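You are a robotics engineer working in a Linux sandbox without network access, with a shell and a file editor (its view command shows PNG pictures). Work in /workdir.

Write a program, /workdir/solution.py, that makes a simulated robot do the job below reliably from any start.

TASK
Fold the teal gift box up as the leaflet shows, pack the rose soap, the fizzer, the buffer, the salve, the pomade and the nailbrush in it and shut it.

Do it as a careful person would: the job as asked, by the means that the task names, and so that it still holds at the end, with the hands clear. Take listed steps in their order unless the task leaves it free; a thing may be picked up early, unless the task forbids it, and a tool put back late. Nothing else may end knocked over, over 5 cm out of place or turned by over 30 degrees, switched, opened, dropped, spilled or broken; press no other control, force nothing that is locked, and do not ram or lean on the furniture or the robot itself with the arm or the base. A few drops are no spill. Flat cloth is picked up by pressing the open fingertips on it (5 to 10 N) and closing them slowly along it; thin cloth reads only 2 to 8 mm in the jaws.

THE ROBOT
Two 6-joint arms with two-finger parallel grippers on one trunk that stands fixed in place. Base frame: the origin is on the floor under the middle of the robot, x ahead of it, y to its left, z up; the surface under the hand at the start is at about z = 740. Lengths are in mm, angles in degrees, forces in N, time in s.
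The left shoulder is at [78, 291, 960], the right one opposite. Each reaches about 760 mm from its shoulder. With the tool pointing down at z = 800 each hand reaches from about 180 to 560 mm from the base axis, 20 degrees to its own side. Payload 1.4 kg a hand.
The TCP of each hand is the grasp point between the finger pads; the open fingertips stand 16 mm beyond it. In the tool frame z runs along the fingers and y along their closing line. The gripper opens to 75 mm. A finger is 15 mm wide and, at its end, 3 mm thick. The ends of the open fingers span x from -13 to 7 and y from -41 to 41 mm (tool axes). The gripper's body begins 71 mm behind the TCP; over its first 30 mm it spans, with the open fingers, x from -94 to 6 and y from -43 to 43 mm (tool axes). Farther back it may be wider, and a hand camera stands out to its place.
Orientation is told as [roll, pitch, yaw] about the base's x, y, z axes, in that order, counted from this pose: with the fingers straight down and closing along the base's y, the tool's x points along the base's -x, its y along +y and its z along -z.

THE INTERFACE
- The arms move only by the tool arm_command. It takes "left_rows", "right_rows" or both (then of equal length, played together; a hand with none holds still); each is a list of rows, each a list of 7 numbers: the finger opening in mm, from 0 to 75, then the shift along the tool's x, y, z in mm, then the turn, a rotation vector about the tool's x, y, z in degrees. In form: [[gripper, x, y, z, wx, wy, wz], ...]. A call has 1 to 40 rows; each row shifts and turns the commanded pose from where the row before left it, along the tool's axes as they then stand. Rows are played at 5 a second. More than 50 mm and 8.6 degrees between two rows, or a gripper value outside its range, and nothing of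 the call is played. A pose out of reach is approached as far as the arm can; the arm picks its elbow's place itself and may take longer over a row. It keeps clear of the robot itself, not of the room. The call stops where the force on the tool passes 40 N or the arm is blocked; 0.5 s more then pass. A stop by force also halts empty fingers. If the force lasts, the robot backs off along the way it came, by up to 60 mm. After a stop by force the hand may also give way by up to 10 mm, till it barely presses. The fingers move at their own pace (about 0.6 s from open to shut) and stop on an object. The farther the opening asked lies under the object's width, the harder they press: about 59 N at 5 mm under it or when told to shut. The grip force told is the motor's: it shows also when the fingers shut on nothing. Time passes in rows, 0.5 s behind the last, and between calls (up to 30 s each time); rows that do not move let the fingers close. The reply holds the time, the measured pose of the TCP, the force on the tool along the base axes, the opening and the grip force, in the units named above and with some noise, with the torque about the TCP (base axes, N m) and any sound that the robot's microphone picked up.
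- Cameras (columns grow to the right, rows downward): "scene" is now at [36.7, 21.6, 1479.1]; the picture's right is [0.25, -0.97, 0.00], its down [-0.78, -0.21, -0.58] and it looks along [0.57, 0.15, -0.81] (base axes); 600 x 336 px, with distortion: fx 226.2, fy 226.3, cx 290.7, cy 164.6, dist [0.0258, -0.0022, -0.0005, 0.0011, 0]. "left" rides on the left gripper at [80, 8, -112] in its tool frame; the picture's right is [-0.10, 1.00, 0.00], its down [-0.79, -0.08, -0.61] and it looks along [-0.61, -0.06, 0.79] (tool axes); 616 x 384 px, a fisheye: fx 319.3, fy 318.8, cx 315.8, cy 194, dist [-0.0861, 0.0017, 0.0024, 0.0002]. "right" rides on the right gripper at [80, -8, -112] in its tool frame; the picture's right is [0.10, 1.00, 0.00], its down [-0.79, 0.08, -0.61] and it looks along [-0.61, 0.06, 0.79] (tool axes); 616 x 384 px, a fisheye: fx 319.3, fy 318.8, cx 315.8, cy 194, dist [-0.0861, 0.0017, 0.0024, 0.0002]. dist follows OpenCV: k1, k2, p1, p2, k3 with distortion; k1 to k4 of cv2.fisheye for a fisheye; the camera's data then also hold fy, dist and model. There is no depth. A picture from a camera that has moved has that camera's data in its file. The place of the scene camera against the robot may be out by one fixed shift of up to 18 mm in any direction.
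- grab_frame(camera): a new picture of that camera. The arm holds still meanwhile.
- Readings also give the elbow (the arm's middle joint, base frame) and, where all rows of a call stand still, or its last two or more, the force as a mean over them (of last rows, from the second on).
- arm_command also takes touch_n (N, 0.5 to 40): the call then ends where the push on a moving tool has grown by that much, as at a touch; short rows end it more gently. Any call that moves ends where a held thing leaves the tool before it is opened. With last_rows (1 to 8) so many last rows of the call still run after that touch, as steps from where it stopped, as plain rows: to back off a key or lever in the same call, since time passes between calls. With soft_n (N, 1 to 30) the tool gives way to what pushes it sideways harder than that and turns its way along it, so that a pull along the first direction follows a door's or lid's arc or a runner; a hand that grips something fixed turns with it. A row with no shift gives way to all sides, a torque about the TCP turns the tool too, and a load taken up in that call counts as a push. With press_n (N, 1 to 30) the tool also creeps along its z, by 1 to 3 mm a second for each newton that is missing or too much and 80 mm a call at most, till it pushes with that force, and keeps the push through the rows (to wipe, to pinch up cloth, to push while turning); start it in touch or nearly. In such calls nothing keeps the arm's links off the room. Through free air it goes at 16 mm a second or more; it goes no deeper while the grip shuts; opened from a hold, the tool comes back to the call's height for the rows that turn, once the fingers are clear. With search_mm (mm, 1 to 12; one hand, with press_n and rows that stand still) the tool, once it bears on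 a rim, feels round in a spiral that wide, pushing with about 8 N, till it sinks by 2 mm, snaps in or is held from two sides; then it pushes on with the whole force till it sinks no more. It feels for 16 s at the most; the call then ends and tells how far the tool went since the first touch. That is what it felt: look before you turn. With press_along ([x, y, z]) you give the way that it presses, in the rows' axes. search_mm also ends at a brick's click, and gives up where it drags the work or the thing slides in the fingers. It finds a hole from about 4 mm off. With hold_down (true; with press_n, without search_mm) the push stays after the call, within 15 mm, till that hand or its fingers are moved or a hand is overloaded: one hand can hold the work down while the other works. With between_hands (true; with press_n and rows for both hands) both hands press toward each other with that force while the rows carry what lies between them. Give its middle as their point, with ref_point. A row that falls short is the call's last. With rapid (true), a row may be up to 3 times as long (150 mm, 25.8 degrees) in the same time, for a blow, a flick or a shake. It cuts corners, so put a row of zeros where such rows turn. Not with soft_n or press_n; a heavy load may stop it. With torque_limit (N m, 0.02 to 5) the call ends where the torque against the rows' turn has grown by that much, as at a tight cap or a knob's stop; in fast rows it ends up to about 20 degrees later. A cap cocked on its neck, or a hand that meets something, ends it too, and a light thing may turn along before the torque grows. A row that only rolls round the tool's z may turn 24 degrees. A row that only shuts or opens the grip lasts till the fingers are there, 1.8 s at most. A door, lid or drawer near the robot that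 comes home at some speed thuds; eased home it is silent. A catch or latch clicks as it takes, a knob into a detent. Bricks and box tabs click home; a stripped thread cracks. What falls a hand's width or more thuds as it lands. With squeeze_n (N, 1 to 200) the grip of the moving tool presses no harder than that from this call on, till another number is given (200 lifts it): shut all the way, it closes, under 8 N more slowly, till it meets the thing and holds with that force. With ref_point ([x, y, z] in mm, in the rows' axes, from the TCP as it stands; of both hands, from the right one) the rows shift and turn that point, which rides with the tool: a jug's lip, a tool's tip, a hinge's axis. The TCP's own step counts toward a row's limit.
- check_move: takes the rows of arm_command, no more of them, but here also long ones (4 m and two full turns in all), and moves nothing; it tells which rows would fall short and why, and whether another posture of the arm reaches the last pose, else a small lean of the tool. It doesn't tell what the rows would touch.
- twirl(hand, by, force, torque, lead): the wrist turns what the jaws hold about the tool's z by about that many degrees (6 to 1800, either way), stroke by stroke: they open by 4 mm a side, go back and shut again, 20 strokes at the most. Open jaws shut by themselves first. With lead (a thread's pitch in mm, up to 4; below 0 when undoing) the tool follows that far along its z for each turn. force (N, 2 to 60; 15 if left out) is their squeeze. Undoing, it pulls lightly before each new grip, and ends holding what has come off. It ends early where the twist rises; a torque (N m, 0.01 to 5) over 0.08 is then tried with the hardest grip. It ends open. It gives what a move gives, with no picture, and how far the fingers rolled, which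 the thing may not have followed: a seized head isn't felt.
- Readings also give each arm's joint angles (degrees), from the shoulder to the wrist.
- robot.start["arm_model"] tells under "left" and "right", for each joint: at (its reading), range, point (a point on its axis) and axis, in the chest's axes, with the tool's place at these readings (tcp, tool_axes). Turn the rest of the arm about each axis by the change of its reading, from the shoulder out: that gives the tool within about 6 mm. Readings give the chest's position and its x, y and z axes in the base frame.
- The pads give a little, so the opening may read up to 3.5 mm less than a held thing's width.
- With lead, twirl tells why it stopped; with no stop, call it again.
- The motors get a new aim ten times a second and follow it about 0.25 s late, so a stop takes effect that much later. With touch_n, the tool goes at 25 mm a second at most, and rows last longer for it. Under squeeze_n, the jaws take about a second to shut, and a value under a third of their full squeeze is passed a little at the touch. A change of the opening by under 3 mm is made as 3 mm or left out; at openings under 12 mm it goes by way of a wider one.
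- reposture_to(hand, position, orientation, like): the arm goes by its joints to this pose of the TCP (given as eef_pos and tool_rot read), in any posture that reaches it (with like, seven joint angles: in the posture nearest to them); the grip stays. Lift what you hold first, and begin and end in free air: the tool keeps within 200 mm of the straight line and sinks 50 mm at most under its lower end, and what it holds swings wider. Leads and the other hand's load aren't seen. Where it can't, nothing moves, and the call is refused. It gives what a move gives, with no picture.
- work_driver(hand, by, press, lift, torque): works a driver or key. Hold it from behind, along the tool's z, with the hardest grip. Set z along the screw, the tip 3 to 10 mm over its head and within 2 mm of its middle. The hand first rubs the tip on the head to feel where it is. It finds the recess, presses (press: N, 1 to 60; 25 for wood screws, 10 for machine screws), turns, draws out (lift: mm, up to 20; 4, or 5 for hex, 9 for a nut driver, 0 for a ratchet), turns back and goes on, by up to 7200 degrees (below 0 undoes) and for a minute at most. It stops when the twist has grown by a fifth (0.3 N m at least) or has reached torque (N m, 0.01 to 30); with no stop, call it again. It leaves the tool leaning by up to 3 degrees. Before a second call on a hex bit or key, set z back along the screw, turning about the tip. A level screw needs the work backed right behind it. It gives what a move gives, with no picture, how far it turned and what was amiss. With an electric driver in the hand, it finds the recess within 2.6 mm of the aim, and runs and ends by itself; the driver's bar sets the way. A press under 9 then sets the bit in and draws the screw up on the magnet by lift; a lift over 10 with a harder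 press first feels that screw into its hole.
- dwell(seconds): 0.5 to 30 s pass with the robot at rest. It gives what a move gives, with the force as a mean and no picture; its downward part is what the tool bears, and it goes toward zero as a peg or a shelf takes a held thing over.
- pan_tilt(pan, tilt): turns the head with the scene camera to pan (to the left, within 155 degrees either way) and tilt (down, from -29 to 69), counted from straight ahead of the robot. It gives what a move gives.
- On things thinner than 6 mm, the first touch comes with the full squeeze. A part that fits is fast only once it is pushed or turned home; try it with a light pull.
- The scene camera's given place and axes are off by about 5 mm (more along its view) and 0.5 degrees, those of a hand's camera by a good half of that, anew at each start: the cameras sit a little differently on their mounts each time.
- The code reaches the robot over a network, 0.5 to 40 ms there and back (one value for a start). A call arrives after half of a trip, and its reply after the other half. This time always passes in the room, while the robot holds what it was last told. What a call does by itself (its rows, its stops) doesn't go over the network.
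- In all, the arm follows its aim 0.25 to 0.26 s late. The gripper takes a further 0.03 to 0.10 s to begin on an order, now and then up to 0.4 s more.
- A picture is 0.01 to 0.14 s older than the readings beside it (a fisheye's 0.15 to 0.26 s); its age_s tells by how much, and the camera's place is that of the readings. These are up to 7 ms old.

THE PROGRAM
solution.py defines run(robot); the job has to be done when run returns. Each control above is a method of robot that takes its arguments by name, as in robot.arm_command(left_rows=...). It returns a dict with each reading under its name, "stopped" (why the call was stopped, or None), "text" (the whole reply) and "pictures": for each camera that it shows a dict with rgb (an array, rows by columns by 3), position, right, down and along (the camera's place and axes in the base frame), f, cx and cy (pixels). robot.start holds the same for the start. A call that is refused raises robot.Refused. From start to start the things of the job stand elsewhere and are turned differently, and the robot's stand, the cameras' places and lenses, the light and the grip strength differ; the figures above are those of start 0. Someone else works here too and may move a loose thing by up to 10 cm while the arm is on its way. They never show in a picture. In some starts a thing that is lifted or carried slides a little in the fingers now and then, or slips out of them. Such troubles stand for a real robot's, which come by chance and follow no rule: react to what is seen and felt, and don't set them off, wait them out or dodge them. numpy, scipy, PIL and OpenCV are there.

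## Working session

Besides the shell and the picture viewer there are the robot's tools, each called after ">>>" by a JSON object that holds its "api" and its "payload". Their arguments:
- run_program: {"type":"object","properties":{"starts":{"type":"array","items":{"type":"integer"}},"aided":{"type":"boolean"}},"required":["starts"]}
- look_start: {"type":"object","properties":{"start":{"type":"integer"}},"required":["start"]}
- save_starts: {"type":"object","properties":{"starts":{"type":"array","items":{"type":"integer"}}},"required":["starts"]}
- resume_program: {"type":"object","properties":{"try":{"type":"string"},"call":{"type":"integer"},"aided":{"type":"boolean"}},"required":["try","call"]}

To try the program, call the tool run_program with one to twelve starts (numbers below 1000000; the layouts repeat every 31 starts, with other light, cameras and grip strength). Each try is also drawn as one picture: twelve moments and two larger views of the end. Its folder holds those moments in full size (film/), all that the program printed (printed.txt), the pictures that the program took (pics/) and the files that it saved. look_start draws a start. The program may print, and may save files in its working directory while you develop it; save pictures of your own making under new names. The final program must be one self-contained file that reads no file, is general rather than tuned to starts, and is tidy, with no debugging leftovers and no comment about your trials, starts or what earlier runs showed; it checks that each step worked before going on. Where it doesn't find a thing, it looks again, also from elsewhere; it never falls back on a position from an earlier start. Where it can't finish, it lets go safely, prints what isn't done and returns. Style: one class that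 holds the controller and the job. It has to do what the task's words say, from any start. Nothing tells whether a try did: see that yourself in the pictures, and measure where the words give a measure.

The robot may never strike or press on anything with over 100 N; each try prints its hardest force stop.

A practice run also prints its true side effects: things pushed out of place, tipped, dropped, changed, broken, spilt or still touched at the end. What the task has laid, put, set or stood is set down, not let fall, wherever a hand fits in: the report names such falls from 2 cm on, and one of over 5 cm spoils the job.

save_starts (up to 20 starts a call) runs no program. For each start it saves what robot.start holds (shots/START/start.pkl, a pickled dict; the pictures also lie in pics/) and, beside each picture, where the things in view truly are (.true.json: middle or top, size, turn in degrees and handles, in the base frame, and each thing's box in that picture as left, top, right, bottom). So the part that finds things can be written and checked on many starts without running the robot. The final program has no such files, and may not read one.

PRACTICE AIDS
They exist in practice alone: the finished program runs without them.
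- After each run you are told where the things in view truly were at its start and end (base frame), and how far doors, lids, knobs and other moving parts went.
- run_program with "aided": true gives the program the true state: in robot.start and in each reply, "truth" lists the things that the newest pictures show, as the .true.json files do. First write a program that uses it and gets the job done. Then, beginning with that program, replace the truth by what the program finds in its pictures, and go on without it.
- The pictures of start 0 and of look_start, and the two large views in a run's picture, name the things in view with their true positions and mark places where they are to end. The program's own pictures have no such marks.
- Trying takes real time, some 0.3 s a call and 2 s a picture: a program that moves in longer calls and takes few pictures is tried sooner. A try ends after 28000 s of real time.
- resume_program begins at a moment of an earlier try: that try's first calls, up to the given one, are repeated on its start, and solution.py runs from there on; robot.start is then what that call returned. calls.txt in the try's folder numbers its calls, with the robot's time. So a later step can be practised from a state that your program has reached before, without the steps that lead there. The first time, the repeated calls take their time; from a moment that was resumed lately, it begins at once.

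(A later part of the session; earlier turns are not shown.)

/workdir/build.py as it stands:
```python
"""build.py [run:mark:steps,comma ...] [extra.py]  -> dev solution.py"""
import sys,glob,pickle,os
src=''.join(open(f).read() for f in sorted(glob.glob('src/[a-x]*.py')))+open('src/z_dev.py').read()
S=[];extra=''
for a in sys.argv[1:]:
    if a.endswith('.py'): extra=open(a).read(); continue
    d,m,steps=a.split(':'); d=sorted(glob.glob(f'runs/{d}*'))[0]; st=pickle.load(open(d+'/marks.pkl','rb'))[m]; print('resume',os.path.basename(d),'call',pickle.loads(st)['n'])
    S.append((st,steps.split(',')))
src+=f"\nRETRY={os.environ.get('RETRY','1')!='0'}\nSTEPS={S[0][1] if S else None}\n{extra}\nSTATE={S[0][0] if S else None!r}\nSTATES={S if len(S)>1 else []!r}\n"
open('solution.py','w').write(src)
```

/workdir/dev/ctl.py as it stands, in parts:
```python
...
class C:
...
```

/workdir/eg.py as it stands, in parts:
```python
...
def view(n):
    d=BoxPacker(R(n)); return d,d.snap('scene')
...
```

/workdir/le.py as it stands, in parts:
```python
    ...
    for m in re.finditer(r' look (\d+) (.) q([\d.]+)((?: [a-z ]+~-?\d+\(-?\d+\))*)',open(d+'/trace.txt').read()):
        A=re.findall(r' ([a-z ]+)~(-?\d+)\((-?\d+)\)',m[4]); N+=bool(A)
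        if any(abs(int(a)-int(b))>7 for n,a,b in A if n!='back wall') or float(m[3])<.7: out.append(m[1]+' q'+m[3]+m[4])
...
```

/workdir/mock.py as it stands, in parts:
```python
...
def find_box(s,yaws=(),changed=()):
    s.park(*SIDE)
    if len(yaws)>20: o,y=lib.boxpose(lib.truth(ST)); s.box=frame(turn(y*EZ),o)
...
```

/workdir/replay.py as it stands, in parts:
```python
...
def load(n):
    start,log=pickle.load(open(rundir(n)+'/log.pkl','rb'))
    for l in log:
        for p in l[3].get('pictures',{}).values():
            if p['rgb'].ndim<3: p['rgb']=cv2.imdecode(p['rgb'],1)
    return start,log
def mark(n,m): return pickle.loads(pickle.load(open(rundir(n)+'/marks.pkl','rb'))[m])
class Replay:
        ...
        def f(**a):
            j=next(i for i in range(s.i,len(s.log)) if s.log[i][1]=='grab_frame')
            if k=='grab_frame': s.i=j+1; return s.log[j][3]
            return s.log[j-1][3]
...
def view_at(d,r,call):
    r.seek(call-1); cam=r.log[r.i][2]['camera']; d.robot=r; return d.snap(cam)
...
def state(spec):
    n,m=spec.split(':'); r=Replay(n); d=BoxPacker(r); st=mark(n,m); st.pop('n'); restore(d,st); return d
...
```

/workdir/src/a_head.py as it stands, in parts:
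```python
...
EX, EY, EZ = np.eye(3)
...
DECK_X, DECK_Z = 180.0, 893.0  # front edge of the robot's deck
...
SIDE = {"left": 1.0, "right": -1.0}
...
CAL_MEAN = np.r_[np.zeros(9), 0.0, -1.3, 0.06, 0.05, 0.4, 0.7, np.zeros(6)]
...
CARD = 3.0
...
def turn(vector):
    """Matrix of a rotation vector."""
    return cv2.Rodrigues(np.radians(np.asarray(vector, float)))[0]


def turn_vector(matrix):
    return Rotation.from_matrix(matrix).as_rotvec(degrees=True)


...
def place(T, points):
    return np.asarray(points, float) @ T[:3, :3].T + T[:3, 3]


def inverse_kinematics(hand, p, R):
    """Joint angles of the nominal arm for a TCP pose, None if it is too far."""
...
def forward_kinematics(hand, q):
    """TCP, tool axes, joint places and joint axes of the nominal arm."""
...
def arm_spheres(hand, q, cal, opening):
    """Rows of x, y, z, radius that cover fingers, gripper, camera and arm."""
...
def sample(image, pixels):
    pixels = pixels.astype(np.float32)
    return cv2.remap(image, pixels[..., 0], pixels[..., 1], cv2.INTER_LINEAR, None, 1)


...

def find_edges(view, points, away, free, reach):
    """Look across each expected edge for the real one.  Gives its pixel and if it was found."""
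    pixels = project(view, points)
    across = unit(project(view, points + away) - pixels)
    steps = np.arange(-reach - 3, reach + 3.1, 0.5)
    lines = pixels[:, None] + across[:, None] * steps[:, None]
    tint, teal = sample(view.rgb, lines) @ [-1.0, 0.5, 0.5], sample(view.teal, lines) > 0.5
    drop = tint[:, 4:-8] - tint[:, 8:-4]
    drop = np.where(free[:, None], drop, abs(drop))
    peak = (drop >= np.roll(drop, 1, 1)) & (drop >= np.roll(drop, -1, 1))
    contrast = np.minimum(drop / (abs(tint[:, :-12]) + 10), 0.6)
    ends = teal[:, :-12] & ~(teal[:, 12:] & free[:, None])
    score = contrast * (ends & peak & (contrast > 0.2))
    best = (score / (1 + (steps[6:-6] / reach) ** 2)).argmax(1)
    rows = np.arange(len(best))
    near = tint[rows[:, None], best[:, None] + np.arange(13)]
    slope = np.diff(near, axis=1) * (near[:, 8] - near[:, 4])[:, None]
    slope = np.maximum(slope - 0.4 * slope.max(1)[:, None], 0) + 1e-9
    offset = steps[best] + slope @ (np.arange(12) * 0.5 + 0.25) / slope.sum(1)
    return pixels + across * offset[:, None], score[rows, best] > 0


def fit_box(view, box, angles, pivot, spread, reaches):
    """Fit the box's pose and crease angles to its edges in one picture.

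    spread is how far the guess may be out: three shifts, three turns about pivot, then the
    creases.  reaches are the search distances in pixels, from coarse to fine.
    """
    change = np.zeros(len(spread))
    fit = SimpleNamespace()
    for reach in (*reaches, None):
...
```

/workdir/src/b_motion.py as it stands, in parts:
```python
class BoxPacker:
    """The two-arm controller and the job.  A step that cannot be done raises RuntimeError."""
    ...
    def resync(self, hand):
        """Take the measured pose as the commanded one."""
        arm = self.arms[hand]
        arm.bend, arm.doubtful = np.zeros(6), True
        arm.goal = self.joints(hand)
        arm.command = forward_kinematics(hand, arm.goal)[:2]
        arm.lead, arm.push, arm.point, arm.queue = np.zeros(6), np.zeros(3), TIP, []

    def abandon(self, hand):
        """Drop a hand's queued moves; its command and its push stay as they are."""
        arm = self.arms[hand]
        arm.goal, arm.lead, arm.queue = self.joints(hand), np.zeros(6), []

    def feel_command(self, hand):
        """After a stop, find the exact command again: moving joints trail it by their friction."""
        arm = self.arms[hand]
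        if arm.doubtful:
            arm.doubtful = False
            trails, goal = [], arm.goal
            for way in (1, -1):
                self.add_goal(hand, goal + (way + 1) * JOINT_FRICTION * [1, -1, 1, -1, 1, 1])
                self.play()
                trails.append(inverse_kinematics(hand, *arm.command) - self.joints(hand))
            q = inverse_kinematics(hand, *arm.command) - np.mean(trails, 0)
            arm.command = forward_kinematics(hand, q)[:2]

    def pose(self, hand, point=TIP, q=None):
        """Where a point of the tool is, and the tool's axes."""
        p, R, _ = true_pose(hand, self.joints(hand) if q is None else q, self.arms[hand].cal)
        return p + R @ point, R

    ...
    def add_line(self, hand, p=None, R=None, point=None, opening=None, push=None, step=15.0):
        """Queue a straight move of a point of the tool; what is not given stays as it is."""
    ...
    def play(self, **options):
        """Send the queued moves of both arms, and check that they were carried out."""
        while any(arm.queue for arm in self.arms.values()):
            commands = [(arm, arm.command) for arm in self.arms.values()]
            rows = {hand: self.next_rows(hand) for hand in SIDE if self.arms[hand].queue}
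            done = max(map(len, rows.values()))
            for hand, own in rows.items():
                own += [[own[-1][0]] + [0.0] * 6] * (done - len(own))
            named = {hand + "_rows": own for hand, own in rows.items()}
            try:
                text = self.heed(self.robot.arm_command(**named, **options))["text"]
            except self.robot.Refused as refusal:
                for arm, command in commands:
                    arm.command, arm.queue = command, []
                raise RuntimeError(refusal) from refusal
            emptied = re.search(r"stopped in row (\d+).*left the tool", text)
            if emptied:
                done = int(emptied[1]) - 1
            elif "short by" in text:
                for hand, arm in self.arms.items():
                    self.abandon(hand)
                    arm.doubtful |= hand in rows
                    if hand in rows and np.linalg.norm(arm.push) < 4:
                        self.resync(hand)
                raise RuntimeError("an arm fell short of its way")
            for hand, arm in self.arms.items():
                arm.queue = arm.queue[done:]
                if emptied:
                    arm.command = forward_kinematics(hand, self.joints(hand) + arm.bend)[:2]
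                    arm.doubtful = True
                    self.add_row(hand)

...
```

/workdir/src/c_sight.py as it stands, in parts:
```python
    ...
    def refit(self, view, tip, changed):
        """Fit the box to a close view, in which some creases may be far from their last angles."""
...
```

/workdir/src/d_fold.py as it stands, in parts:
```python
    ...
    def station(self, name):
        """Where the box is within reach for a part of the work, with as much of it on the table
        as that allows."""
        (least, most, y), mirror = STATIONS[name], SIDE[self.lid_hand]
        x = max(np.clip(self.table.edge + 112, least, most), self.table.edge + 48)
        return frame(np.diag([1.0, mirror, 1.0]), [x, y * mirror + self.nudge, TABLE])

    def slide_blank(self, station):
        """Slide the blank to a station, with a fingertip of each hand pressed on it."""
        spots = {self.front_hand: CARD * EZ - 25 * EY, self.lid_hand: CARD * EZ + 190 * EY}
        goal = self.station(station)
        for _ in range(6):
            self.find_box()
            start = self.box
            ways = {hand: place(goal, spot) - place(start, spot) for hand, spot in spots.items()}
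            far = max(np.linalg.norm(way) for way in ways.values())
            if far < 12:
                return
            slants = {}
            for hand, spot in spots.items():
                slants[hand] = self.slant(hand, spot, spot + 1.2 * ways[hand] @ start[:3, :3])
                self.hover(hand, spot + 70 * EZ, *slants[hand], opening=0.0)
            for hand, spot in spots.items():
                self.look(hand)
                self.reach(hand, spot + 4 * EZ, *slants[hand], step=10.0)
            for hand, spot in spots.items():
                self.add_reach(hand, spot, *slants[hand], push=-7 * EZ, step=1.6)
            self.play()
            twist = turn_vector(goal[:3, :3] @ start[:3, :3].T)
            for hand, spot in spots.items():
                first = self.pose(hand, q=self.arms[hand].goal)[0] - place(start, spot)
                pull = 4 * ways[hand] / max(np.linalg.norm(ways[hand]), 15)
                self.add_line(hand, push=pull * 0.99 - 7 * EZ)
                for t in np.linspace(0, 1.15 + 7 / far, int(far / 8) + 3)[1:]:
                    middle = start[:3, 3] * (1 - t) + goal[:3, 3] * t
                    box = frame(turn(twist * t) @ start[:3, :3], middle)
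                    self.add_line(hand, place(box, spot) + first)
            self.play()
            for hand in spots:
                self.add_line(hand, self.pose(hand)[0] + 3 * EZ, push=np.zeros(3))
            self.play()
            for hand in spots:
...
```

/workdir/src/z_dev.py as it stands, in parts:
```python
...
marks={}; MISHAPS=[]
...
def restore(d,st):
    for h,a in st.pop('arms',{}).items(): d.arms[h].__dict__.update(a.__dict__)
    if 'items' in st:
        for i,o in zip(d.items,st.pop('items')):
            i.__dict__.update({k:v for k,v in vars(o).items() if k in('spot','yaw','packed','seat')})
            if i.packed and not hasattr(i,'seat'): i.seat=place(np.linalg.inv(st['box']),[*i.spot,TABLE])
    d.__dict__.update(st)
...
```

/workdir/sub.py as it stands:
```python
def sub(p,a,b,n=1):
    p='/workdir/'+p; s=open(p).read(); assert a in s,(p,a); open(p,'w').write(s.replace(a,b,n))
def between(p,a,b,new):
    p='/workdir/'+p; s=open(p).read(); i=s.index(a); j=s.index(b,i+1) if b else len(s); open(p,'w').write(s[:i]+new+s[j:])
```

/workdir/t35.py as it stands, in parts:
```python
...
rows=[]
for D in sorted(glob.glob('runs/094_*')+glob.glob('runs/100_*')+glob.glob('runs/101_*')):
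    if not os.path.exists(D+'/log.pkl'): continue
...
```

```bash
cd /workdir && cat src/e_tray.py
```

```text
    # -------------------------------------------------- front wall, back wall, lid

    @staticmethod
    def rolled(y, z, roll, gap=0.0, x=0.0, pitch=0.0):
        """A fingertip at a place in the box frame, rolled toward the lid.

        With a positive gap the finger nearer the lid is meant, with a negative one the other.
        """
        R = turn(pitch * EY) @ turn(roll * EX)
        return np.array([x, y, z]), R @ -EZ, -EX, R @ EY * gap / 2

    def outside(self, name, distance, clear=0.0, **angles):
        """The y and z of a point on a panel's outer face, some distance from its crease."""
        angles = {key.replace("_", " "): angle for key, angle in angles.items()}
        T, panel = panel_frames(np.eye(4), {**self.angles, **angles})[name], PANELS[name]
        return place(T, panel.crease + distance * panel.outward - (CARD / 2 + clear) * EZ)[1:]

    def crease_inner_wall(self):
        self.slide_blank("inner wall")
        self.fold(self.front_hand, "inner wall", 58, 165)

    def raise_front_wall(self):
        """Lift the front wall by its crease until a finger fits under it, then push it up."""
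        hand = self.front_hand

        def pose(angle, distance, roll=40, height=0):
            y, z = self.outside("front wall", distance, front_wall=angle)
            return self.rolled(y, z + height, roll, -75, ASIDE)

        self.hold(self.lid_hand, (20, 30), 20.0, self.rolled(0, 0, -18)[1:3])
        self.hover(hand, *pose(0, 90, height=60), opening=75.0)
        self.look(hand, "front wall")
        self.add_reach(hand, *pose(0, 90, height=25), step=10.0)
        self.reach(hand, *pose(0, 70, height=7), step=10.0)
        if self.angles["front wall"] < 20:
            self.reach(hand, *pose(0, 66, height=2), push=-3 * EZ, step=1.5)
            self.reach(hand, *pose(0, 50, height=2), push=4 * EY - EZ, step=3.0)
            for angle in range(10, 61, 10):
                self.add_reach(hand, *pose(angle, 52), push=turn(-angle * EX) @ [0, 2, 3], step=4.0)
            self.play()
            self.add_reach(hand, *pose(30, 75), push=0 * EZ, step=6.0)
        self.reach(hand, *pose(8, 62, 50), step=6.0)
        for angle, roll in ((12, 50), (30, 50), (45, 50), (60, 48), (75, 45), (90, 42)):
            push = turn(-angle * EX) @ EZ * (2 + angle / 30)
            self.add_reach(hand, *pose(angle, 38, roll), push=push, step=4.0)
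        self.play()

    def roll_in(self, pitch):
        """Press the inner wall down over the ears, which draws the sides in, and pinch it flat."""
        hand, pose = self.front_hand, partial(self.rolled, x=ASIDE)
        for roll, gap in ((66, 75), (66, 62), (66, 49), (46, 48)):
            self.add_reach(hand, *pose(-84, 41, roll, -gap), opening=gap, push=3.7 * EY, step=4.0)
        self.play(squeeze_n=20.0)
        z = 72.0
        for force in np.minimum(np.arange(3.0, 40.0), 19):
            y = np.interp(z, [34, 46, 58, 72], [-60, -55, -47, -46])
            roll = np.interp(z, [42, 58, 72], [0, 16, 34])
            gap = min(47.0, (y + 90) / cos(roll))
            down = pose(y, max(z - 5, 48), roll, gap)
            self.reach(hand, *down, opening=gap, push=-force * EZ, step=3.0)
            self.wait(1.0)
            _, y, z = self.in_box(hand)
            if z < 33:
                break
        if z >= 33 or y < -68:
            raise RuntimeError("the inner wall does not go down")
        pose = partial(pose, pitch=pitch)
        self.reach(hand, *pose(-58, 13, 0, 31), opening=31.0, push=-EZ, step=4.0)
        for gap in (24, 18, 13, 9):
            self.reach(hand, *pose(-83, 13, 0, -gap), opening=gap - 4, step=2.0, squeeze=35.0)
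        self.grip(hand, 0.0, 45.0)
        if self.in_box(hand)[2] > 24:  # so high a pinch lets the tabs swing away from their slots
            self.reach(hand, *pose(-84, 13, 0, -17), opening=17.0, step=2.0)
            self.insist(hand, 9.0, 7.0)
            self.reach(hand, *pose(-83, 13, 0, -9), opening=0.0, push=-EZ, step=2.0)
        self.wait()
        if not 6 < self.opening(hand) < 11.5:
            raise RuntimeError("the inner wall does not lie flat")
        self.angles.update({**dict.fromkeys(TRAY, 89.0), "rim": 57.0, "inner wall": 123.0})

    def lock_tabs(self, lean):
        """Press on the rim while the pinch keeps the tabs over their slots, until they click."""
        hand, presser = self.front_hand, self.lid_hand
        slant = turn(-lean * EX) @ -EZ, turn(238 * EZ) @ EX
        self.lift(presser, 90)
        self.add_reach(presser, [-55, 20, 90], *slant)
        self.reach(presser, [-70, -66, 74], *slant)
        self.look(presser)
        self.clicks, seated = 0, False
        for force in (15, 19, 22, 24, 26, 27, 28, 29, 30, 31, 32, 32):
            if not seated:
                self.reach(presser, [-70, -78, 64], *slant, step=6.0)
                self.settle(presser)
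                self.add_reach(presser, [-70, -78, 52], *slant, step=1.5)
                self.move(presser, push=-5 * EZ, step=1.5)
            self.grip(hand, 0.0, 8.0)
            self.move(presser, push=-force * (EZ + 0.08 * self.box[:3, 1]), step=3.0)
            self.wait()
            if self.clicks < 2 and self.opening(hand) > 9.5:  # the tabs stand beside their slots
                for squeeze in (35.0, 9.0):
                    self.grip(hand, 0.0, squeeze)
                    self.wait()
            self.grip(hand, 13.0)
            _, y, z = self.in_box(presser)
            seated = abs(y - 0.1 * force + 78) < 4.5 and z > 41 and self.clicks < 2
            if not seated:
                self.move(presser, push=0 * EZ)
            if self.clicks >= 2:
                break
        else:
            raise RuntimeError("the tabs do not click home")
        self.locked = dict.fromkeys(TRAY, 89.5)
        self.angles.update(self.locked)
        self.add_reach(presser, [-70, -72, 68], *slant)
        self.reach(presser, [-60, -20, 110], *slant)
        self.grip(hand, 40.0)
        self.park(presser)
        self.reach(hand, *self.rolled(-80, 85, 0, 0, ASIDE / 2), step=8.0)

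    def fold_front(self):
        """Raise the front wall, roll it over the ears and lock its tabs in the floor."""
        if not self.locked:
            self.slide_blank("front wall")
            self.raise_front_wall()
            self.angles["front wall"] = 56.0
            poses = [self.rolled(-58, 13, 0, 31, ASIDE, pitch) for pitch in range(13)]
            free = [self.margin(self.front_hand, *pose) > 9 for pose in poses]
            pitch = np.flatnonzero(free).max(initial=0)
            self.roll_in(pitch)
            self.lock_tabs(27 - pitch / 3)
            self.square_rim()

    def square_rim(self):
        """Press the rim flat: the tabs hold it with some play, which handling the tray uses up."""
        hand = self.front_hand
        slant = -EZ, turn(-40 * EZ) @ -EX
        self.hover(hand, [0, -78, 80], *slant, opening=0.0)
        self.look(hand)
        self.reach(hand, [0, -77.5, 60], *slant, step=6.0)
        self.settle(hand)
        self.add_reach(hand, [0, -77.5, 50], *slant, step=1.5)
        self.move(hand, push=-5 * EZ, step=1.5)
        for force in (15, 22, 27, 30):
            self.move(hand, push=-force * EZ, step=3.0)
            if abs(self.in_box(hand)[1] + 77.5) > 4:
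                break
        self.lift(hand, 80)

    def take_tray(self, station, height):
        """Take the tray by its front wall and slide it to a station."""
        hand, arm, goal = self.front_hand, self.arms[self.front_hand], self.station(station)
        self.hover(hand, *self.rolled(-78, 85, 0), opening=32.0)
        self.look(hand)
        self.reach(hand, *self.rolled(-78, height, 0), step=8.0)
        self.settle(hand, 2.0)
        self.grip(hand, 0.0, 25.0)
        arm.box, self.box = goal @ np.linalg.inv(self.box) @ arm.box, goal
        self.reach(hand, *self.rolled(-78, height, 0), push=-2 * EZ, step=6.0)
        self.look(hand)

    def leave_tray(self):
        self.move(self.front_hand, push=0 * EZ)
        self.grip(self.front_hand, 30.0)
        self.lift(self.front_hand, 90)

    def slide_tray(self, station):
        if abs((self.box - self.station(station)) * [200, 200, 0, 1]).max() > 10:
            self.park(self.lid_hand)
            self.take_tray(station, 33)
            self.leave_tray()
        self.park(self.front_hand)

    def fold_lid_edges(self):
        """Fold the wings and the flap; a second round mends what the first has disturbed."""
        for name, rest, limit in LID_EDGES * 2:
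            if self.angles[name] < rest - 7:
                self.slide_tray(name)
                self.fold(self.lid_hand, name, rest, limit)

    def tuck_back_ears(self):
        """Push the back ears right in: while they stick out they jam the back wall."""
        hand = self.lid_hand
        self.move(self.front_hand, push=-15 * EZ)
        for name, way in (("far back ear", 1), ("near back ear", -1)):
            slant = np.array([0.25 + 0.25 * way, -0.3, -1]), -EX
            self.hover(hand, [48 * way, 118, 80], *slant, opening=0.0)
            self.look(hand, name)
            if self.angles[name] < 86:
                self.add_reach(hand, [48 * way, 118, 28], *slant, step=8.0)
                self.add_reach(hand, [48 * way, 80, 28], *slant, step=6.0)
                self.add_reach(hand, [58 * way, 48, 28], *slant, step=6.0)
                self.reach(hand, [85 * way, 30, 28], *slant, push=3 * way * EX, step=4.0)
                self.add_reach(hand, [55 * way, 50, 28], *slant, push=0 * EX, step=8.0)
                self.lift(hand, 85)
                self.look(hand, name)
            if self.angles[name] < 84:
                raise RuntimeError(f"the {name} does not stay in")
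        self.move(self.front_hand, push=0 * EZ)

    def raise_back_wall(self):
        """Tilt the tray to get a finger under the lid, and push the back wall up with it."""
        holder, hand = self.front_hand, self.lid_hand
        self.worked.add("back wall")
        if self.angles["back wall"] > 20:
            return
        self.park(hand)
        self.take_tray("lid", 18)
        self.tuck_back_ears()
        self.hover(hand, *self.rolled(325, 75, -60), opening=0.0)
        self.look(hand)
        self.reach(holder, *self.rolled(-85, 19, 22), step=5.0)
        self.add_reach(hand, *self.rolled(310, 33, -60), step=10.0)
        self.reach(hand, *self.rolled(240, 33, -60), step=10.0)
        self.add_reach(hand, *self.rolled(236, 72, -60), step=5.0)
        self.reach(holder, *self.rolled(-78, 18, 0), step=5.0)
        self.move(holder, push=-12 * EZ)
        for back, lid, distance, roll, force in (
            (35, 12, 120, -60, 1),
            (48, 13, 100, -65, 1),
            (60, 8, 50, -65, 2),
            (70, 3, 10, -62, 3),
            (90, 0, 10, -58, 4),
        ):
            pose = self.rolled(*self.outside("lid", distance, 3, back_wall=back, lid=lid), roll)
            self.reach(hand, *pose, push=turn(back * EX) @ EZ * force, step=6.0)
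        for back, distance, clear in ((50, 20, 3), (34, 60, 3), (26, 135, 10), (26, 195, 20)):
            pose = self.rolled(*self.outside("lid", distance, clear, back_wall=back, lid=0), -68)
            self.add_reach(hand, *pose, push=0 * EZ, step=8.0)
        self.play()
        self.leave_tray()
        self.angles.update({"back wall": 34.0, "lid": 0.0})
        self.look(holder, "back wall")
        if self.angles["back wall"] <= 20:
            raise RuntimeError("the back wall does not stay up")

    def bring_lid_over(self):
        """Push the lid most of the way over, with the other hand on the rim to steady the box.

        The back wall has to be up before the wings come down; so a lid that has a set from an
        earlier fold is pushed near its crease at first.
        """
        front, hand = self.front_hand, self.lid_hand
        self.hover(front, *self.rolled(-85, 85, 50, -6), opening=0.0)
        self.look(front)
        self.reach(front, *self.rolled(-79, 60, 50, -6), step=8.0)
        self.settle(front, 2.0)
        self.reach(front, *self.rolled(-79, 52, 50, -6), push=-5 * EZ, step=1.5)
        self.reach(front, *self.rolled(-79, 52, 50, -6), push=2 * EY - 18 * EZ, step=4.0)
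        if self.angles["lid"] < 20:
            distances, start = (135, 132, 126, 120, 115, 110), self.outside("lid", 195, 20)
        else:
            distances, start = (15, 10, 10, 20, 50, 105), self.outside("lid", 70, 45)
        self.hover(hand, *self.rolled(*start, -68), opening=0.0)
        self.reach(hand, *self.rolled(*self.outside("lid", distances[0] + 10, 15), -68))
        for distance, back, lid, roll, force in zip(
            distances,
            np.maximum([54, 72, 90, 91, 91, 91], self.angles["back wall"]),
            np.maximum([0, 5, 15, 32, 48, 64], self.angles["lid"]),
            (-68, -64, -58, -48, -40, -35),
            (0, 1, 1, 1, 1.5, 2),
        ):
            y, z = self.outside("lid", distance, 1, back_wall=back, lid=lid)
            push = turn((back + lid) * EX) @ EZ * force * 170 / (distance + 50)
            self.reach(hand, *self.rolled(y, z, roll), push=push, step=5.0)
            if np.linalg.norm(self.in_box(hand)[1:] - [y, z]) > 14:
                raise RuntimeError("the lid catches on something")
        self.move(front, push=0 * EZ)
        self.add_reach(front, *self.rolled(-85, 62, 55), step=4.0)
        self.add_reach(front, *self.rolled(-120, 75, 55), step=8.0)
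        self.add_reach(front, *self.rolled(-125, 125, 35))
        self.reach(front, *self.rolled(-125, 130, 35, x=-45.0), opening=75.0)
        self.angles.update({"back wall": 90.0, "lid": 64.0})
        self.look(front, "lid", "flap", least=0.45)
        if not 17 < self.lid_gape() < 34 or self.angles["flap"] < 30:
            raise RuntimeError("the lid does not come over")

    def add_fork(self, lid, flap, slope, force, above=0.0):
        """Queue a move of the front hand with one finger on the lid and the other on its flap."""
        y, z = self.outside("flap", 20, 1, back_wall=90, lid=lid, flap=flap)
        gap = (20 * sin(flap) - 2.5 * cos(flap) + CARD) / sin(slope)
        push = force * np.array([0, sin(lid), -cos(lid)]) - min(force, 0.5) * EZ
        pose = self.rolled(y, z + above, slope + lid - 90, -gap)
        self.add_reach(self.front_hand, *pose, opening=gap, push=push, step=4.0)

    def tuck_flap(self):
        """Bend the flap in against a finger behind the box, and lower it behind the front wall.

        The flap is left springy, because it is its pressure on that wall that keeps the lid shut.
        """
        front, back = self.front_hand, self.lid_hand
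        lid, flap = 90 - self.lid_gape(), self.angles["flap"]
        self.grip(front, 32.0, 60.0)
        self.add_reach(front, *self.rolled(-120, 125, 35))
        self.add_fork(lid, flap, 42, 0, above=18.0)
        self.play()
        self.settle(front)
        self.add_fork(67, flap, 42, 0.5)
        self.play()
        self.lift(back, 125)
        self.add_reach(back, *self.rolled(105, 80, -50))
        self.add_reach(back, *self.rolled(100, 42, -55), step=8.0)
        self.reach(back, *self.rolled(86, 42, -55), step=3.0)
        above, height = 0.0, self.outside("flap", 20, back_wall=90, lid=71, flap=100)[1]
        for force in np.arange(1.0, 12.0, 0.7):
            self.add_fork(70, min(62 + 14 * force, 106), min(40 + 4 * force, 52), force, above)
            self.move(back, push=-force * self.box[:3, 1], step=0.5)
            _, y, z = self.in_box(front)
            above += 0.6 * (height - z)
            if force > 3 and np.hypot(self.in_box(back)[1] - 2.7 - y, z - 50.5) < 152 + force / 3:
                self.add_fork(78, 106, 52, force, above / 2)
                self.play()
                if self.in_box(front)[2] < 66:
                    break
        else:
            raise RuntimeError("the flap does not go in")
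        self.add_line(back, push=0 * EY, step=1.5)
        for roll, gap in ((30, 30), (18, 31), (8, 33), (8, 50)):
            self.add_reach(front, *self.rolled(-50, 76, roll, gap), opening=gap, push=-EZ, step=5.0)
        self.press_lid()
        self.reach(back, *self.rolled(125, 75, -50))

    def press_lid(self):
        hand = self.front_hand
        self.reach(hand, *self.rolled(-52, 51, 8, 50), push=-2 * EZ, step=3.0)
        self.insist(hand, 8.0)
        self.lift(hand, 110)
        self.angles.update({"back wall": 88.0, "lid": 92.0, "flap": 88.0})

    def lid_gape(self):
        """By how many degrees the lid is open."""
        return 180.0 - self.angles["back wall"] - self.angles["lid"]

    def shut(self):
        """Bring the lid over, tuck its flap in, and see that it stays down with the hands off."""
        self.worked |= {"back wall", "lid"}
        if self.lid_gape() > 14:
            self.slide_tray("lid")
            self.square_rim()
            self.bring_lid_over()
            self.tuck_flap()
        self.park(self.lid_hand)
        for _ in range(3):
            self.hover(self.front_hand, *self.rolled(-52, 110, 8, 50), opening=50.0)
            self.wait(3.0)
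            self.look(self.front_hand, "lid")
            if self.lid_gape() < 2.5:
                return self.park(self.front_hand)
            if self.lid_gape() > 14:
                break
            self.press_lid()
        raise RuntimeError("the lid does not stay shut")
```

```bash
cd /workdir && awk '/== shut/,0' runs/101_start312/trace.txt | grep -vE "square_rim|take_tray|leave_tray|release| l at" | cut -c1-110 | sed -n 8,75p; echo ......; awk '/== shut/,0' runs/101_start311/trace.txt | grep -vE "square_rim|take_tray|leave_tray|release| l at" | cut -c1-110 | sed -n 8,40p
```

```text
 . 1190 bring_lid_over r at 2 -77 59 e 2 2 -1 F 0 0 0 g0/0 f0 
 . 1191 bring_lid_over r at -2 -77 59 e -2 2 -1 F -0 -2 2 g0/0 f0 
 . 1192 bring_lid_over r at 0 -79 59 e 0 -0 -1 F -0 -2 1 g0/0 f0 
 . 1193 bring_lid_over r at 3 -81 54 e 3 -2 2 F 0 -0 -5 g0/0 f0 
 . 1194 bring_lid_over r at 3 -78 54 e 3 1 2 F 0 1 -19 g0/0 f0 
 . 1203 bring_lid_over r at 4 -79 55 e 4 0 3 F 0 -1 -1 g0/0 f0 
 . 1204 bring_lid_over r at -43 -124 128 e 2 1 -2 F -0 0 -1 g75/75 f0 
 look 1206 r q0.88 lid~64(0) flap~50(0) 
 . 1207 grip r at -41 -125 126 e 1 1 -2 F -0 -0 0 g32/32 f0 
 . 1208 tuck_flap r at -0 -76 125 e -0 1 -2 F -0 -0 -0 g25/25 f0 
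 . 1209 tuck_flap r at 0 -76 126 e 0 -0 -1 F -0 -1 3 g25/25 f0 
 . 1210 tuck_flap r at 1 -78 102 e 1 -0 -1 F 0 1 -1 g25/25 f0 
 . 1213 tuck_flap r at 0 -78 86 e 0 -3 -2 F 0 2 -1 g31/31 f1 
 . 1214 tuck_flap r at -0 -77 80 e -0 -4 -3 F 0 3 -0 g31/31 f1 
 . 1215 tuck_flap r at -0 -75 78 e -0 -5 -4 F 1 4 -0 g31/30 f1 
 . 1216 tuck_flap r at 0 -73 78 e 0 -6 -5 F 0 5 -1 g28/29 f1 
 . 1217 tuck_flap r at -0 -72 78 e -0 -6 -6 F -0 4 0 g28/29 f2 
 . 1218 tuck_flap r at -0 -71 80 e -0 -5 -6 F 0 4 1 g28/29 f1 
 . 1219 tuck_flap r at -0 -70 81 e -0 -4 -6 F 0 4 1 g28/29 f1 
 . 1220 tuck_flap r at 0 -69 84 e 0 -3 -2 F 0 5 -0 g29/29 f2 
 . 1221 tuck_flap r at 0 -69 81 e 0 1 18 F 2 10 -9 g28/29 f1 
 . 1222 tuck_flap r at 0 -69 83 e 0 -3 -2 F -0 7 -3 g29/29 f2 
 . 1223 tuck_flap r at -0 -69 80 e 0 0 18 F 2 11 -9 g28/29 f1 
 . 1224 tuck_flap r at 0 -69 83 e 0 -3 -1 F -0 7 -3 g29/29 f2 
 . 1225 tuck_flap r at 0 -69 80 e 0 1 18 F 2 12 -9 g28/29 f0 
 . 1226 tuck_flap r at 0 -69 83 e 0 -3 0 F -0 9 -5 g29/29 f2 
 . 1227 tuck_flap r at 0 -69 80 e 0 0 19 F 2 13 -9 g28/29 f1 
 . 1228 tuck_flap r at 0 -69 82 e 0 -3 1 F -0 9 -5 g29/29 f2 
 . 1229 tuck_flap r at 0 -69 80 e 0 1 19 F 2 13 -9 g28/29 f1 
 . 1230 tuck_flap r at 0 -69 82 e 0 -3 1 F 0 10 -5 g29/29 f4 
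 . 1231 tuck_flap r at 0 -69 80 e 0 0 19 F 2 14 -9 g28/29 f1 
 . 1232 tuck_flap r at 0 -69 82 e 0 -2 2 F 0 11 -6 g29/29 f4 
 . 1233 tuck_flap r at 0 -69 79 e 0 0 19 F 2 15 -10 g28/29 f1 
 . 1234 tuck_flap r at -0 -69 81 e -0 -3 2 F 0 12 -7 g29/29 f3 
 . 1235 tuck_flap r at 0 -69 79 e 0 1 19 F 2 15 -9 g28/29 f2 
 . 1236 tuck_flap r at 0 -69 81 e 0 -3 2 F -0 13 -7 g29/29 f3 
 . 1237 tuck_flap r at -0 -69 79 e 0 1 19 F 2 16 -10 g29/29 f2 
Could not shut: the flap does not go in

 MISHAP 1237 the flap does not go in [('shut', 1712), ('tuck_flap', 1687)]
 look 1248 r q0.93 
 . 1251 grip r at -1 -78 30 e -1 -0 -3 F -0 0 0 g9/0 f30 
 look 1254 r q0.95 
 . 1256 grip r at 0 -78 31 e 2 -0 -1 F -0 0 0 g30/30 f0 
 look 1261 r q0.97 
 . 1271 bring_lid_over r at 2 -82 86 e 2 1 -1 F 0 -1 2 g0/0 f0 
 look 1273 r q0.98 
 . 1274 bring_lid_over r at 2 -77 60 e 2 2 1 F -0 0 -0 g0/0 f0 
 . 1275 bring_lid_over r at -1 -79 59 e -0 0 -1 F -0 -1 1 g0/0 f0 
 . 1276 bring_lid_over r at -1 -79 52 e -1 0 0 F 0 0 -5 g0/0 f0 
 . 1277 bring_lid_over r at -2 -77 52 e -2 2 0 F -0 1 -18 g0/0 f0 
 . 1286 bring_lid_over r at -1 -78 53 e -1 1 1 F -0 -0 -0 g0/0 f0 
 . 1287 bring_lid_over r at -42 -124 131 e 3 1 1 F 0 -0 -0 g75/75 f0 
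 look 1289 r q0.89 lid~68(0) flap~50(0) 
 . 1290 grip r at -43 -124 130 e 3 1 1 F -0 -1 0 g32/32 f0 
 . 1291 tuck_flap r at 1 -78 117 e 1 2 0 F -0 -0 -1 g24/25 f0 
 . 1292 tuck_flap r at 1 -79 117 e 1 1 1 F -0 -1 -0 g24/25 f0 
 . 1293 tuck_flap r at 1 -80 117 e 1 -0 0 F 0 -0 -1 g24/25 f0 
 . 1294 tuck_flap r at 1 -76 100 e 1 2 -3 F -0 1 -2 g24/25 f0 
 . 1297 tuck_flap r at 1 -79 86 e 1 -3 -2 F 0 2 -0 g32/31 f0 
 . 1298 tuck_flap r at 0 -77 81 e 1 -4 -2 F 0 3 -0 g32/31 f1 
 . 1299 tuck_flap r at 1 -74 78 e 1 -5 -3 F 1 4 -0 g32/30 f0 
 . 1300 tuck_flap r at 0 -73 76 e 0 -6 -6 F 0 4 0 g29/29 f1 
 . 1301 tuck_flap r at 0 -71 78 e 0 -5 -7 F -0 3 2 g29/29 f1 
 . 1302 tuck_flap r at 2 -70 84 e 2 -4 -2 F 0 4 1 g29/29 f1 
 . 1303 tuck_flap r at 2 -70 84 e 2 -3 -1 F 1 6 -1 g29/29 f2 
 . 1304 tuck_flap r at 2 -70 82 e 2 -3 -1 F 0 7 -3 g29/29 f2 
 . 1305 tuck_flap r at 1 -69 81 e 2 -3 -1 F 0 8 -3 g29/29 f2 
......
 . 1039 bring_lid_over r at 0 -80 58 e 0 -1 -2 F 0 2 -1 g1/0 f0 
 . 1040 bring_lid_over r at -0 -80 52 e -0 -1 -0 F 0 2 -6 g0/0 f0 
 . 1041 bring_lid_over r at -1 -79 52 e -1 -0 -0 F 0 4 -20 g0/0 f0 
 . 1050 bring_lid_over r at -1 -79 53 e -1 -0 1 F 0 2 -2 g1/0 f0 
 . 1051 bring_lid_over r at -44 -126 128 e 1 -1 -2 F 0 -1 1 g75/75 f0 
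 look 1053 r q0.75 lid~64(0) flap~52(0) 
 . 1054 grip r at -42 -126 125 e 0 -1 -3 F -0 -1 1 g32/32 f0 
 . 1055 tuck_flap r at 1 -77 126 e 1 -1 -2 F -1 0 -1 g26/26 f0 
 . 1056 tuck_flap r at -1 -75 127 e -0 0 -1 F -1 0 0 g26/26 f0 
 . 1057 tuck_flap r at 0 -79 101 e 1 -1 -1 F -0 1 -1 g26/26 f0 
 . 1060 tuck_flap r at 0 -80 85 e 0 -4 -3 F -0 2 -2 g32/31 f0 
 . 1061 tuck_flap r at 0 -77 81 e 0 -5 -2 F 0 3 -2 g32/31 f1 
 . 1062 tuck_flap r at -0 -75 77 e -0 -5 -4 F 0 3 -1 g32/30 f1 
 . 1063 tuck_flap r at -0 -72 77 e -0 -6 -6 F 0 4 -1 g29/29 f1 
 . 1064 tuck_flap r at 0 -72 78 e 0 -5 -7 F -0 4 0 g29/29 f0 
 . 1065 tuck_flap r at -0 -70 81 e -0 -4 -6 F -0 4 1 g29/29 f1 
 . 1066 tuck_flap r at 0 -69 82 e 0 -3 -4 F 0 5 -0 g29/29 f2 
 . 1067 tuck_flap r at 1 -68 82 e 1 -2 -4 F 0 5 -1 g29/29 f1 
 . 1068 tuck_flap r at 1 -71 69 e 1 -1 6 F 1 8 -4 g29/29 f3 
 . 1069 tuck_flap r at 0 -64 81 e 0 2 -4 F -0 5 -2 g29/29 f1 
 . 1070 tuck_flap r at 1 -66 61 e 1 3 -2 F 0 5 -0 g29/29 f1 
 . 1071 press_lid r at 2 -53 48 e 2 -1 -3 F -0 0 -3 g50/50 f0 
 . 1072 insist r at 3 -53 49 e 3 -1 -2 F -1 0 -2 g50/50 f1 
 . 1073 insist r at -1 -54 48 e -1 -1 -3 F -1 -0 -1 g50/50 f0 
 . 1074 insist r at -5 -55 48 e -4 -3 -3 F -0 0 -0 g50/50 f0 
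 . 1075 insist r at -6 -55 48 e -5 -3 -3 F -0 0 1 g50/50 f0 
 . 1076 press_lid r at 1 -55 108 e 2 -3 -3 F 0 -1 2 g50/50 f0 
 . 1079 shut r at 2 -55 108 e 2 -3 -2 F 0 -0 2 g50/50 f0 
 look 1082 r q0.97 lid~94(0) 
== end 1083
mishaps []
last {}
```

```bash
cd /workdir && sed -n 215,262p src/a_head.py | grep -nE "flap|wing|lid" ; grep -hoE "look [0-9]+ [lr] q0\.[0-9]+" runs/094_*/trace.txt runs/100_*/trace.txt runs/101_*/trace.txt | sed 's/.*q0\.\(.\).*/\1/' | sort | uniq -c | tr '\n' ' '; cat > t36.py <<'E'
from replay import *
import replay,os,re
src=''.join(open(f).read() for f in sorted(glob.glob('/workdir/src/a_head.py')))
fe=src[src.index('def find_edges'):src.index('def fit_box')]
variants={'old':fe}
for t in (0.35,0.25):
    variants[t]=fe.replace("sample(view.teal, lines) > 0.5","sample(view.teal, lines)").replace("teal[:, :-12] & ~(teal[:, 12:] & free[:, None])",f"(teal[:, :-12] > {t}) & ~((teal[:, 12:] > teal[:, :-12] / 2) & free[:, None])")
out=[]
for D in sorted(glob.glob('runs/094_*')+glob.glob('runs/100_*')+glob.glob('runs/101_*'))[int(sys.argv[1])::2]:
    looks=re.findall(r'look (\d+) ([lr]) q([\d.]+)(.*)',open(D+'/trace.txt').read())
    M=pickle.load(open(D+'/marks.pkl','rb')); r=Replay(D[5:])
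    for k,(c,h,q,rest) in enumerate(looks):
        if float(q)>=.75 and k%16: continue
        c=int(c); ch=re.findall(r' ([a-z ]+)~',rest); res=[]
        for name,code in variants.items():
            exec(code,replay.__dict__)
            d=BoxPacker(r); st=pickle.loads(M.get(str(c-2)) or M[str(c-4)]); st.pop('n'); restore(d,st)
            v=view_at(d,r,c); tip=d.pose(v.camera)[0]; f=d.refit(v,tip,ch)
            res.append((f.quality,place(np.linalg.inv(f.box),tip),[f.angles[n] for n in ch]))
        out.append((D[5:],c,h,ch,res))
pickle.dump(out,open(f'ev36_{sys.argv[1]}.pkl','wb'))
E
(python3 t36.py 0 & python3 t36.py 1; wait); cat > t37.py <<'E'
import pickle,numpy as np
o=pickle.load(open('ev36_0.pkl','rb'))+pickle.load(open('ev36_1.pkl','rb'))
Q=np.array([[r[0] for r in x[4]] for x in o]); print(len(o),Q.mean(0),(Q<.6).sum(0),(Q<.7).sum(0))
Dp=np.array([[np.linalg.norm(r[1]-x[4][0][1]) for r in x[4]] for x in o]); print(np.percentile(Dp,[50,90,99],0).round(2))
for x,q,dp in zip(o,Q,Dp):
    if q.min()<.62 or dp.max()>2.5: print(*x[:4],q.round(2),dp.round(1),[np.round(r[2]).tolist() for r in x[4]] if x[3] else '')
E
python3 t37.py
```

```text
24:        "lid": ("back wall", 130.6, 1, [(92, 130.6), (92, 283.7)]),
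25:        "flap": ("lid", 283.7, 1, [(87, 283.7), (75, 324.7)]),
34:    wing = [(92, 137.5), (100, 139.5), (108, 144), (117.5, 154.5), (133, 181), (133, 261)]
40:        panels[side + " wing"] = panel("lid", (92 * s, 221), (s, 0), shape(wing + [(92, 276.5)]))
      5 4      13 5       7 6      10 7     108 8    2144 9 211 [0.93618418 0.95386205 0.95900075] [9 0 0] [15  6  6]
[[0.   0.01 0.01]
 [0.   0.11 0.14]
 [0.   0.53 0.61]]
101_start333 1188 r [] [0.52 0.84 0.98] [0.  0.4 0.4] 
101_start333 1224 r [] [0.54 0.87 0.97] [0.  0.2 0.1] 
101_start333 1258 r [] [0.5  0.81 0.95] [0.  0.4 0.4] 
101_start333 1291 r [] [0.51 0.89 0.96] [0.  0.5 0.5] 
101_start333 1325 r [] [0.48 0.85 0.97] [0.  0.5 0.5] 
101_start333 1358 r [] [0.52 0.91 0.98] [0.  0.7 0.6] 
101_start333 1394 r [] [0.52 0.86 0.96] [0.  0.3 0.3] 
101_start333 1430 r [] [0.49 0.89 0.97] [0.  0.6 0.6] 
101_start333 1467 r [] [0.49 0.84 0.95] [0.  0.5 0.5] 
101_start340 398 l [] [0.61 0.62 0.62] [0. 0. 0.] 
```

```bash
cd /workdir && cp -r src bak_101 && cat > /tmp/e.py <<'E'
from sub import sub
sub('src/a_head.py',"sample(view.teal, lines) > 0.5\n","sample(view.teal, lines)\n")
sub('src/a_head.py',"    ends = teal[:, :-12] & ~(teal[:, 12:] & free[:, None])\n",
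"    before, after = teal[:, :-12], teal[:, 12:] * free[:, None]\n    ends = before > np.maximum(2 * after, 0.25)\n")
sub('src/b_motion.py','''            commands = [(arm, arm.command) for arm in self.arms.values()]
''','''            before = {hand: arm.command for hand, arm in self.arms.items()}
''')
sub('src/b_motion.py','''                for arm, command in commands:
                    arm.command, arm.queue = command, []
''','''                for hand, arm in self.arms.items():
                    arm.command, arm.queue = before[hand], []
''')
sub('src/b_motion.py','''            if emptied:
                done = int(emptied[1]) - 1
            elif "short by" in text:
                for hand, arm in self.arms.items():
                    self.abandon(hand)
                    arm.doubtful |= hand in rows
                    if hand in rows and np.linalg.norm(arm.push) < 4:
                        self.resync(hand)
                raise RuntimeError("an arm fell short of its way")
''','''            if emptied:
                done = int(emptied[1]) - 1
            elif "short by" in text:
                last = max(map(int, re.findall(r"row (\\d+)", text)), default=done)
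                for hand in rows:
                    self.cut_short(hand, before[hand], last - (f"{hand} hand out" in text))
                raise RuntimeError("an arm fell short of its way")
''')
sub('src/b_motion.py','''    def feel_command(self, hand):
''','''    def cut_short(self, hand, command, count):
        """Note that only so many of the queued moves that follow a command were made."""
        arm = self.arms[hand]
        arm.command = [command, *(entry[1:] for entry in arm.queue[:count])][-1]
        arm.doubtful = True
        self.abandon(hand)
        if np.linalg.norm(arm.push) < 4:
            self.resync(hand)

    def feel_command(self, hand):
''')
sub('src/d_fold.py','''        spots = {self.front_hand: CARD * EZ - 25 * EY, self.lid_hand: CARD * EZ + 190 * EY}
        goal = self.station(station)
        for _ in range(6):
            self.find_box()
            start = self.box
            ways = {hand: place(goal, spot) - place(start, spot) for hand, spot in spots.items()}
            far = max(np.linalg.norm(way) for way in ways.values())
            if far < 12:
                return
''','''        goal = self.station(station)
        for force, tolerance in ((7, 12), (7, 12), (11, 12), (15, 15), (15, 20), (15, 25)):
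            self.find_box()
            start, spots = self.box, {}
            for hand, y in ((self.front_hand, -25), (self.lid_hand, 190)):
                cramped = DECK_X + 135 - place(start, y * EY)[0]
                spots[hand] = np.array([np.clip(cramped, 0, 70), y, CARD])
            ways = {hand: place(goal, spot) - place(start, spot) for hand, spot in spots.items()}
            far = max(np.linalg.norm(way) for way in ways.values())
            if far < tolerance:
                return
''')
sub('src/d_fold.py',"push=-7 * EZ, step=1.6)","push=-force * EZ, step=1.6)")
sub('src/d_fold.py','''                pull = 4 * ways[hand] / max(np.linalg.norm(ways[hand]), 15)
                self.add_line(hand, push=pull * 0.99 - 7 * EZ)
''','''                pull = 0.56 * ways[hand] / max(np.linalg.norm(ways[hand]), 15)
                self.add_line(hand, push=force * (pull - EZ))
''')
E
PYTHONPATH=. python3 /tmp/e.py && python3 build.py && (N=400 python3 mock.py 30 > /tmp/m30 & N=400 python3 mock.py 23 > /tmp/m23; wait); grep -hE "FAIL|calls|deck|hands" /tmp/m30 | cut -c1-170; grep -hE "FAIL|calls" /tmp/m23
```

```text
c21 {right deck: 0} [calibrate:1110, attempt:2072 calibrate]
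c36 {right deck: 6} [take:1857, take:2192]
c230 {right deck: 12} [fold_ear:1367 near front ear, fold_ears:1380]
c300 {hands: 10} [lock_tabs:1474, fold_front:1512]
c302 {hands: 14, right box: (-5, 25, front wall)} [lock_tabs:1478, fold_front:1512]
c303 {hands: 14} [lock_tabs:1479, fold_front:1512]
c304 {hands: 15, right box: (2, 25, front wall)} [lock_tabs:1485, fold_front:1512]
c306 {hands: 16} [lock_tabs:1479, fold_front:1512]
c307 {hands: 16, right box: (2, 25, front wall)} [lock_tabs:1485, fold_front:1512]
c308 {hands: 13} [lock_tabs:1489, fold_front:1512]
calls 619 time 1216 warnings 22
calls 603 time 1190 warnings 21
```

```bash
cd /workdir && cat > t38.py <<'E'
from replay import *
start,log=pickle.load(open('runs/101_start340/log.pkl','rb'))
d=state('101_start340:far_wall')
for n,k,a,o in log:
    if n in (213,220,221,222,223,249,275,327,328,353,378):
        d.reading=o; B={h:arm_spheres(h,np.delete(o[h+'_joint angles'],2),0*CAL_MEAN,0) for h in SIDE}
        g=np.linalg.norm(B['left'][:,None,:3]-B['right'][:,:3],axis=2)-B['left'][:,3:]-B['right'][:,3]
        print(n,'gap %.0f'%g.min(),np.array(np.unravel_index(g.argmin(),g.shape))-len(g),[round((np.hypot(np.maximum(C[:-6,0]-160,0),np.maximum(C[:-6,2]-893,0))-C[:-6,3]).min()) for C in B.values()],[np.array(a[h+'_rows'][0]) for h in SIDE if h+'_rows' in a])
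E
python3 t38.py; cat mk.sh; cat build.py
```

```text
213 gap 31 [-16 -16] [41, 86] [array([  0. ,   1.1, -10.1,  10.6,   0.3,   1.1,   1.7])]
220 gap 31 [-16 -16] [-17, 73] [array([ 0. , -0.2, -0.1,  9.4,  0. ,  0. ,  0. ])]
221 gap 30 [-16 -16] [-17, 72] [array([ 0. , -0. ,  0.2,  1.4, -0.1, -0. ,  0. ]), array([ 0. ,  1.4, -0.1,  1.7,  0. ,  0.2, -0. ])]
222 gap 31 [-16 -16] [-17, 73] [array([  0. , -17.1,  12.7,  -0.3,  -3.4,  -3.8,   0.1]), array([  0. , -38.6,   6.1,  -3.7,  -1.4,  -8.1,   0. ])]
223 gap 46 [-16 -24] [-22, 73] [array([  0. ,  29.5, -37.3,  -6.2,   0.5,   0.5,  -0.1])]
249 gap 42 [-16 -24] [-22, 68] [array([  0. ,  29.1, -37.7,  -6.1,   0.4,   0.5,  -0. ])]
275 gap 37 [-16 -24] [-22, 62] [array([  0. ,  28.9, -37.8,  -6. ,   0.4,   0.6,  -0.1])]
327 gap 34 [-16 -24] [-22, 47] [array([  0. ,  27.9, -38.6,  -5.7,   0.4,   0.4,  -0.1])]
328 gap 27 [-16 -16] [-22, 17] [array([  0. ,  45.5,  -0.1, -15.1,   0. ,   1. ,   0.5])]
353 gap 28 [-16 -16] [-22, 15] [array([  0. ,  45.6,  -1. , -15.1,   0.1,   1. ,   0.5])]
378 gap 21 [-16 -16] [-22, 14] [array([  0. ,  45.5,   0.5, -15.3,   0.1,   0.8,   0.2])]
cat dev/kin.py dev/cam.py dev/model.py dev/cal.py dev/c31.py dev/ctl.py - > solution.py
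"""build.py [run:mark:steps,comma ...] [extra.py]  -> dev solution.py"""
import sys,glob,pickle,os
src=''.join(open(f).read() for f in sorted(glob.glob('src/[a-x]*.py')))+open('src/z_dev.py').read()
S=[];extra=''
for a in sys.argv[1:]:
    if a.endswith('.py'): extra=open(a).read(); continue
    d,m,steps=a.split(':'); d=sorted(glob.glob(f'runs/{d}*'))[0]; st=pickle.load(open(d+'/marks.pkl','rb'))[m]; print('resume',os.path.basename(d),'call',pickle.loads(st)['n'])
    S.append((st,steps.split(',')))
src+=f"\nRETRY={os.environ.get('RETRY','1')!='0'}\nSTEPS={S[0][1] if S else None}\n{extra}\nSTATE={S[0][0] if S else None!r}\nSTATES={S if len(S)>1 else []!r}\n"
open('solution.py','w').write(src)
```

```bash
cd /workdir && cat > x3.py <<'E'
def run(robot):
    d=BoxPacker(robot)
    Q={'left':np.array([47.4,30.1,122.4,29.1,88.6,15.5]),'right':np.array([38.6,37.1,109.1,27.1,90.2,3.5])}
    ROW={'left':[-17.1,12.7,-.3,-3.4,-3.8,.1],'right':[-38.6,6.1,-3.7,-1.4,-8.1,0]}
    def rows(h,poses):
        p,R=d.arms[h].command; out=[]
        for p1,R1 in poses: out.append([0.,*(R.T@(p1-p)),*turn_vector(R.T@R1)]); p,R=p1,R1
        return out
    def pose(h,k,shift):
        p,R=forward_kinematics(h,Q[h])[:2]; r=np.array(ROW[h])*k
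        return p+R@r[:3]+shift,R@turn(r[3:])
    def probe(tag,**goals):
        a={h+'_rows':rows(h,[(g[0]+[60,60*SIDE[h],0]+EZ*(880-g[0][2]),g[1]),g]) for h,g in goals.items()}
        t=robot.check_move(**a)['text']; B={h:arm_spheres(h,inverse_kinematics(h,*g),0*CAL_MEAN,0) for h,g in goals.items()}
        gap=(np.linalg.norm(B['left'][:,None,:3]-B['right'][:,:3],axis=2)-B['left'][:,3:]-B['right'][:,3]).min() if len(B)>1 else 999
        print(tag,'gap %.0f'%gap,[round((np.hypot(np.maximum(C[:-6,0]-160,0),np.maximum(C[:-6,2]-893,0))-C[:-6,3]).min()) for C in B.values()],re.findall(r'row \d: the arm would m|short by [\d.]+',t))
    for dx in (0,-20,-40,-60): probe('left alone %d'%dx,left=pose('left',1,[dx,0,0]))
    for dx in (-40,-60,-80,-100,-120): probe('right alone %d'%dx,right=pose('right',1,[dx,0,0]))
    for dy in (20,10,5,0,-5,-10): probe('both high %d'%dy,left=pose('left',1,[0,dy,100]),right=pose('right',1,[0,0,100]))
E
python3 build.py x3.py
```

```text
(no output)
```

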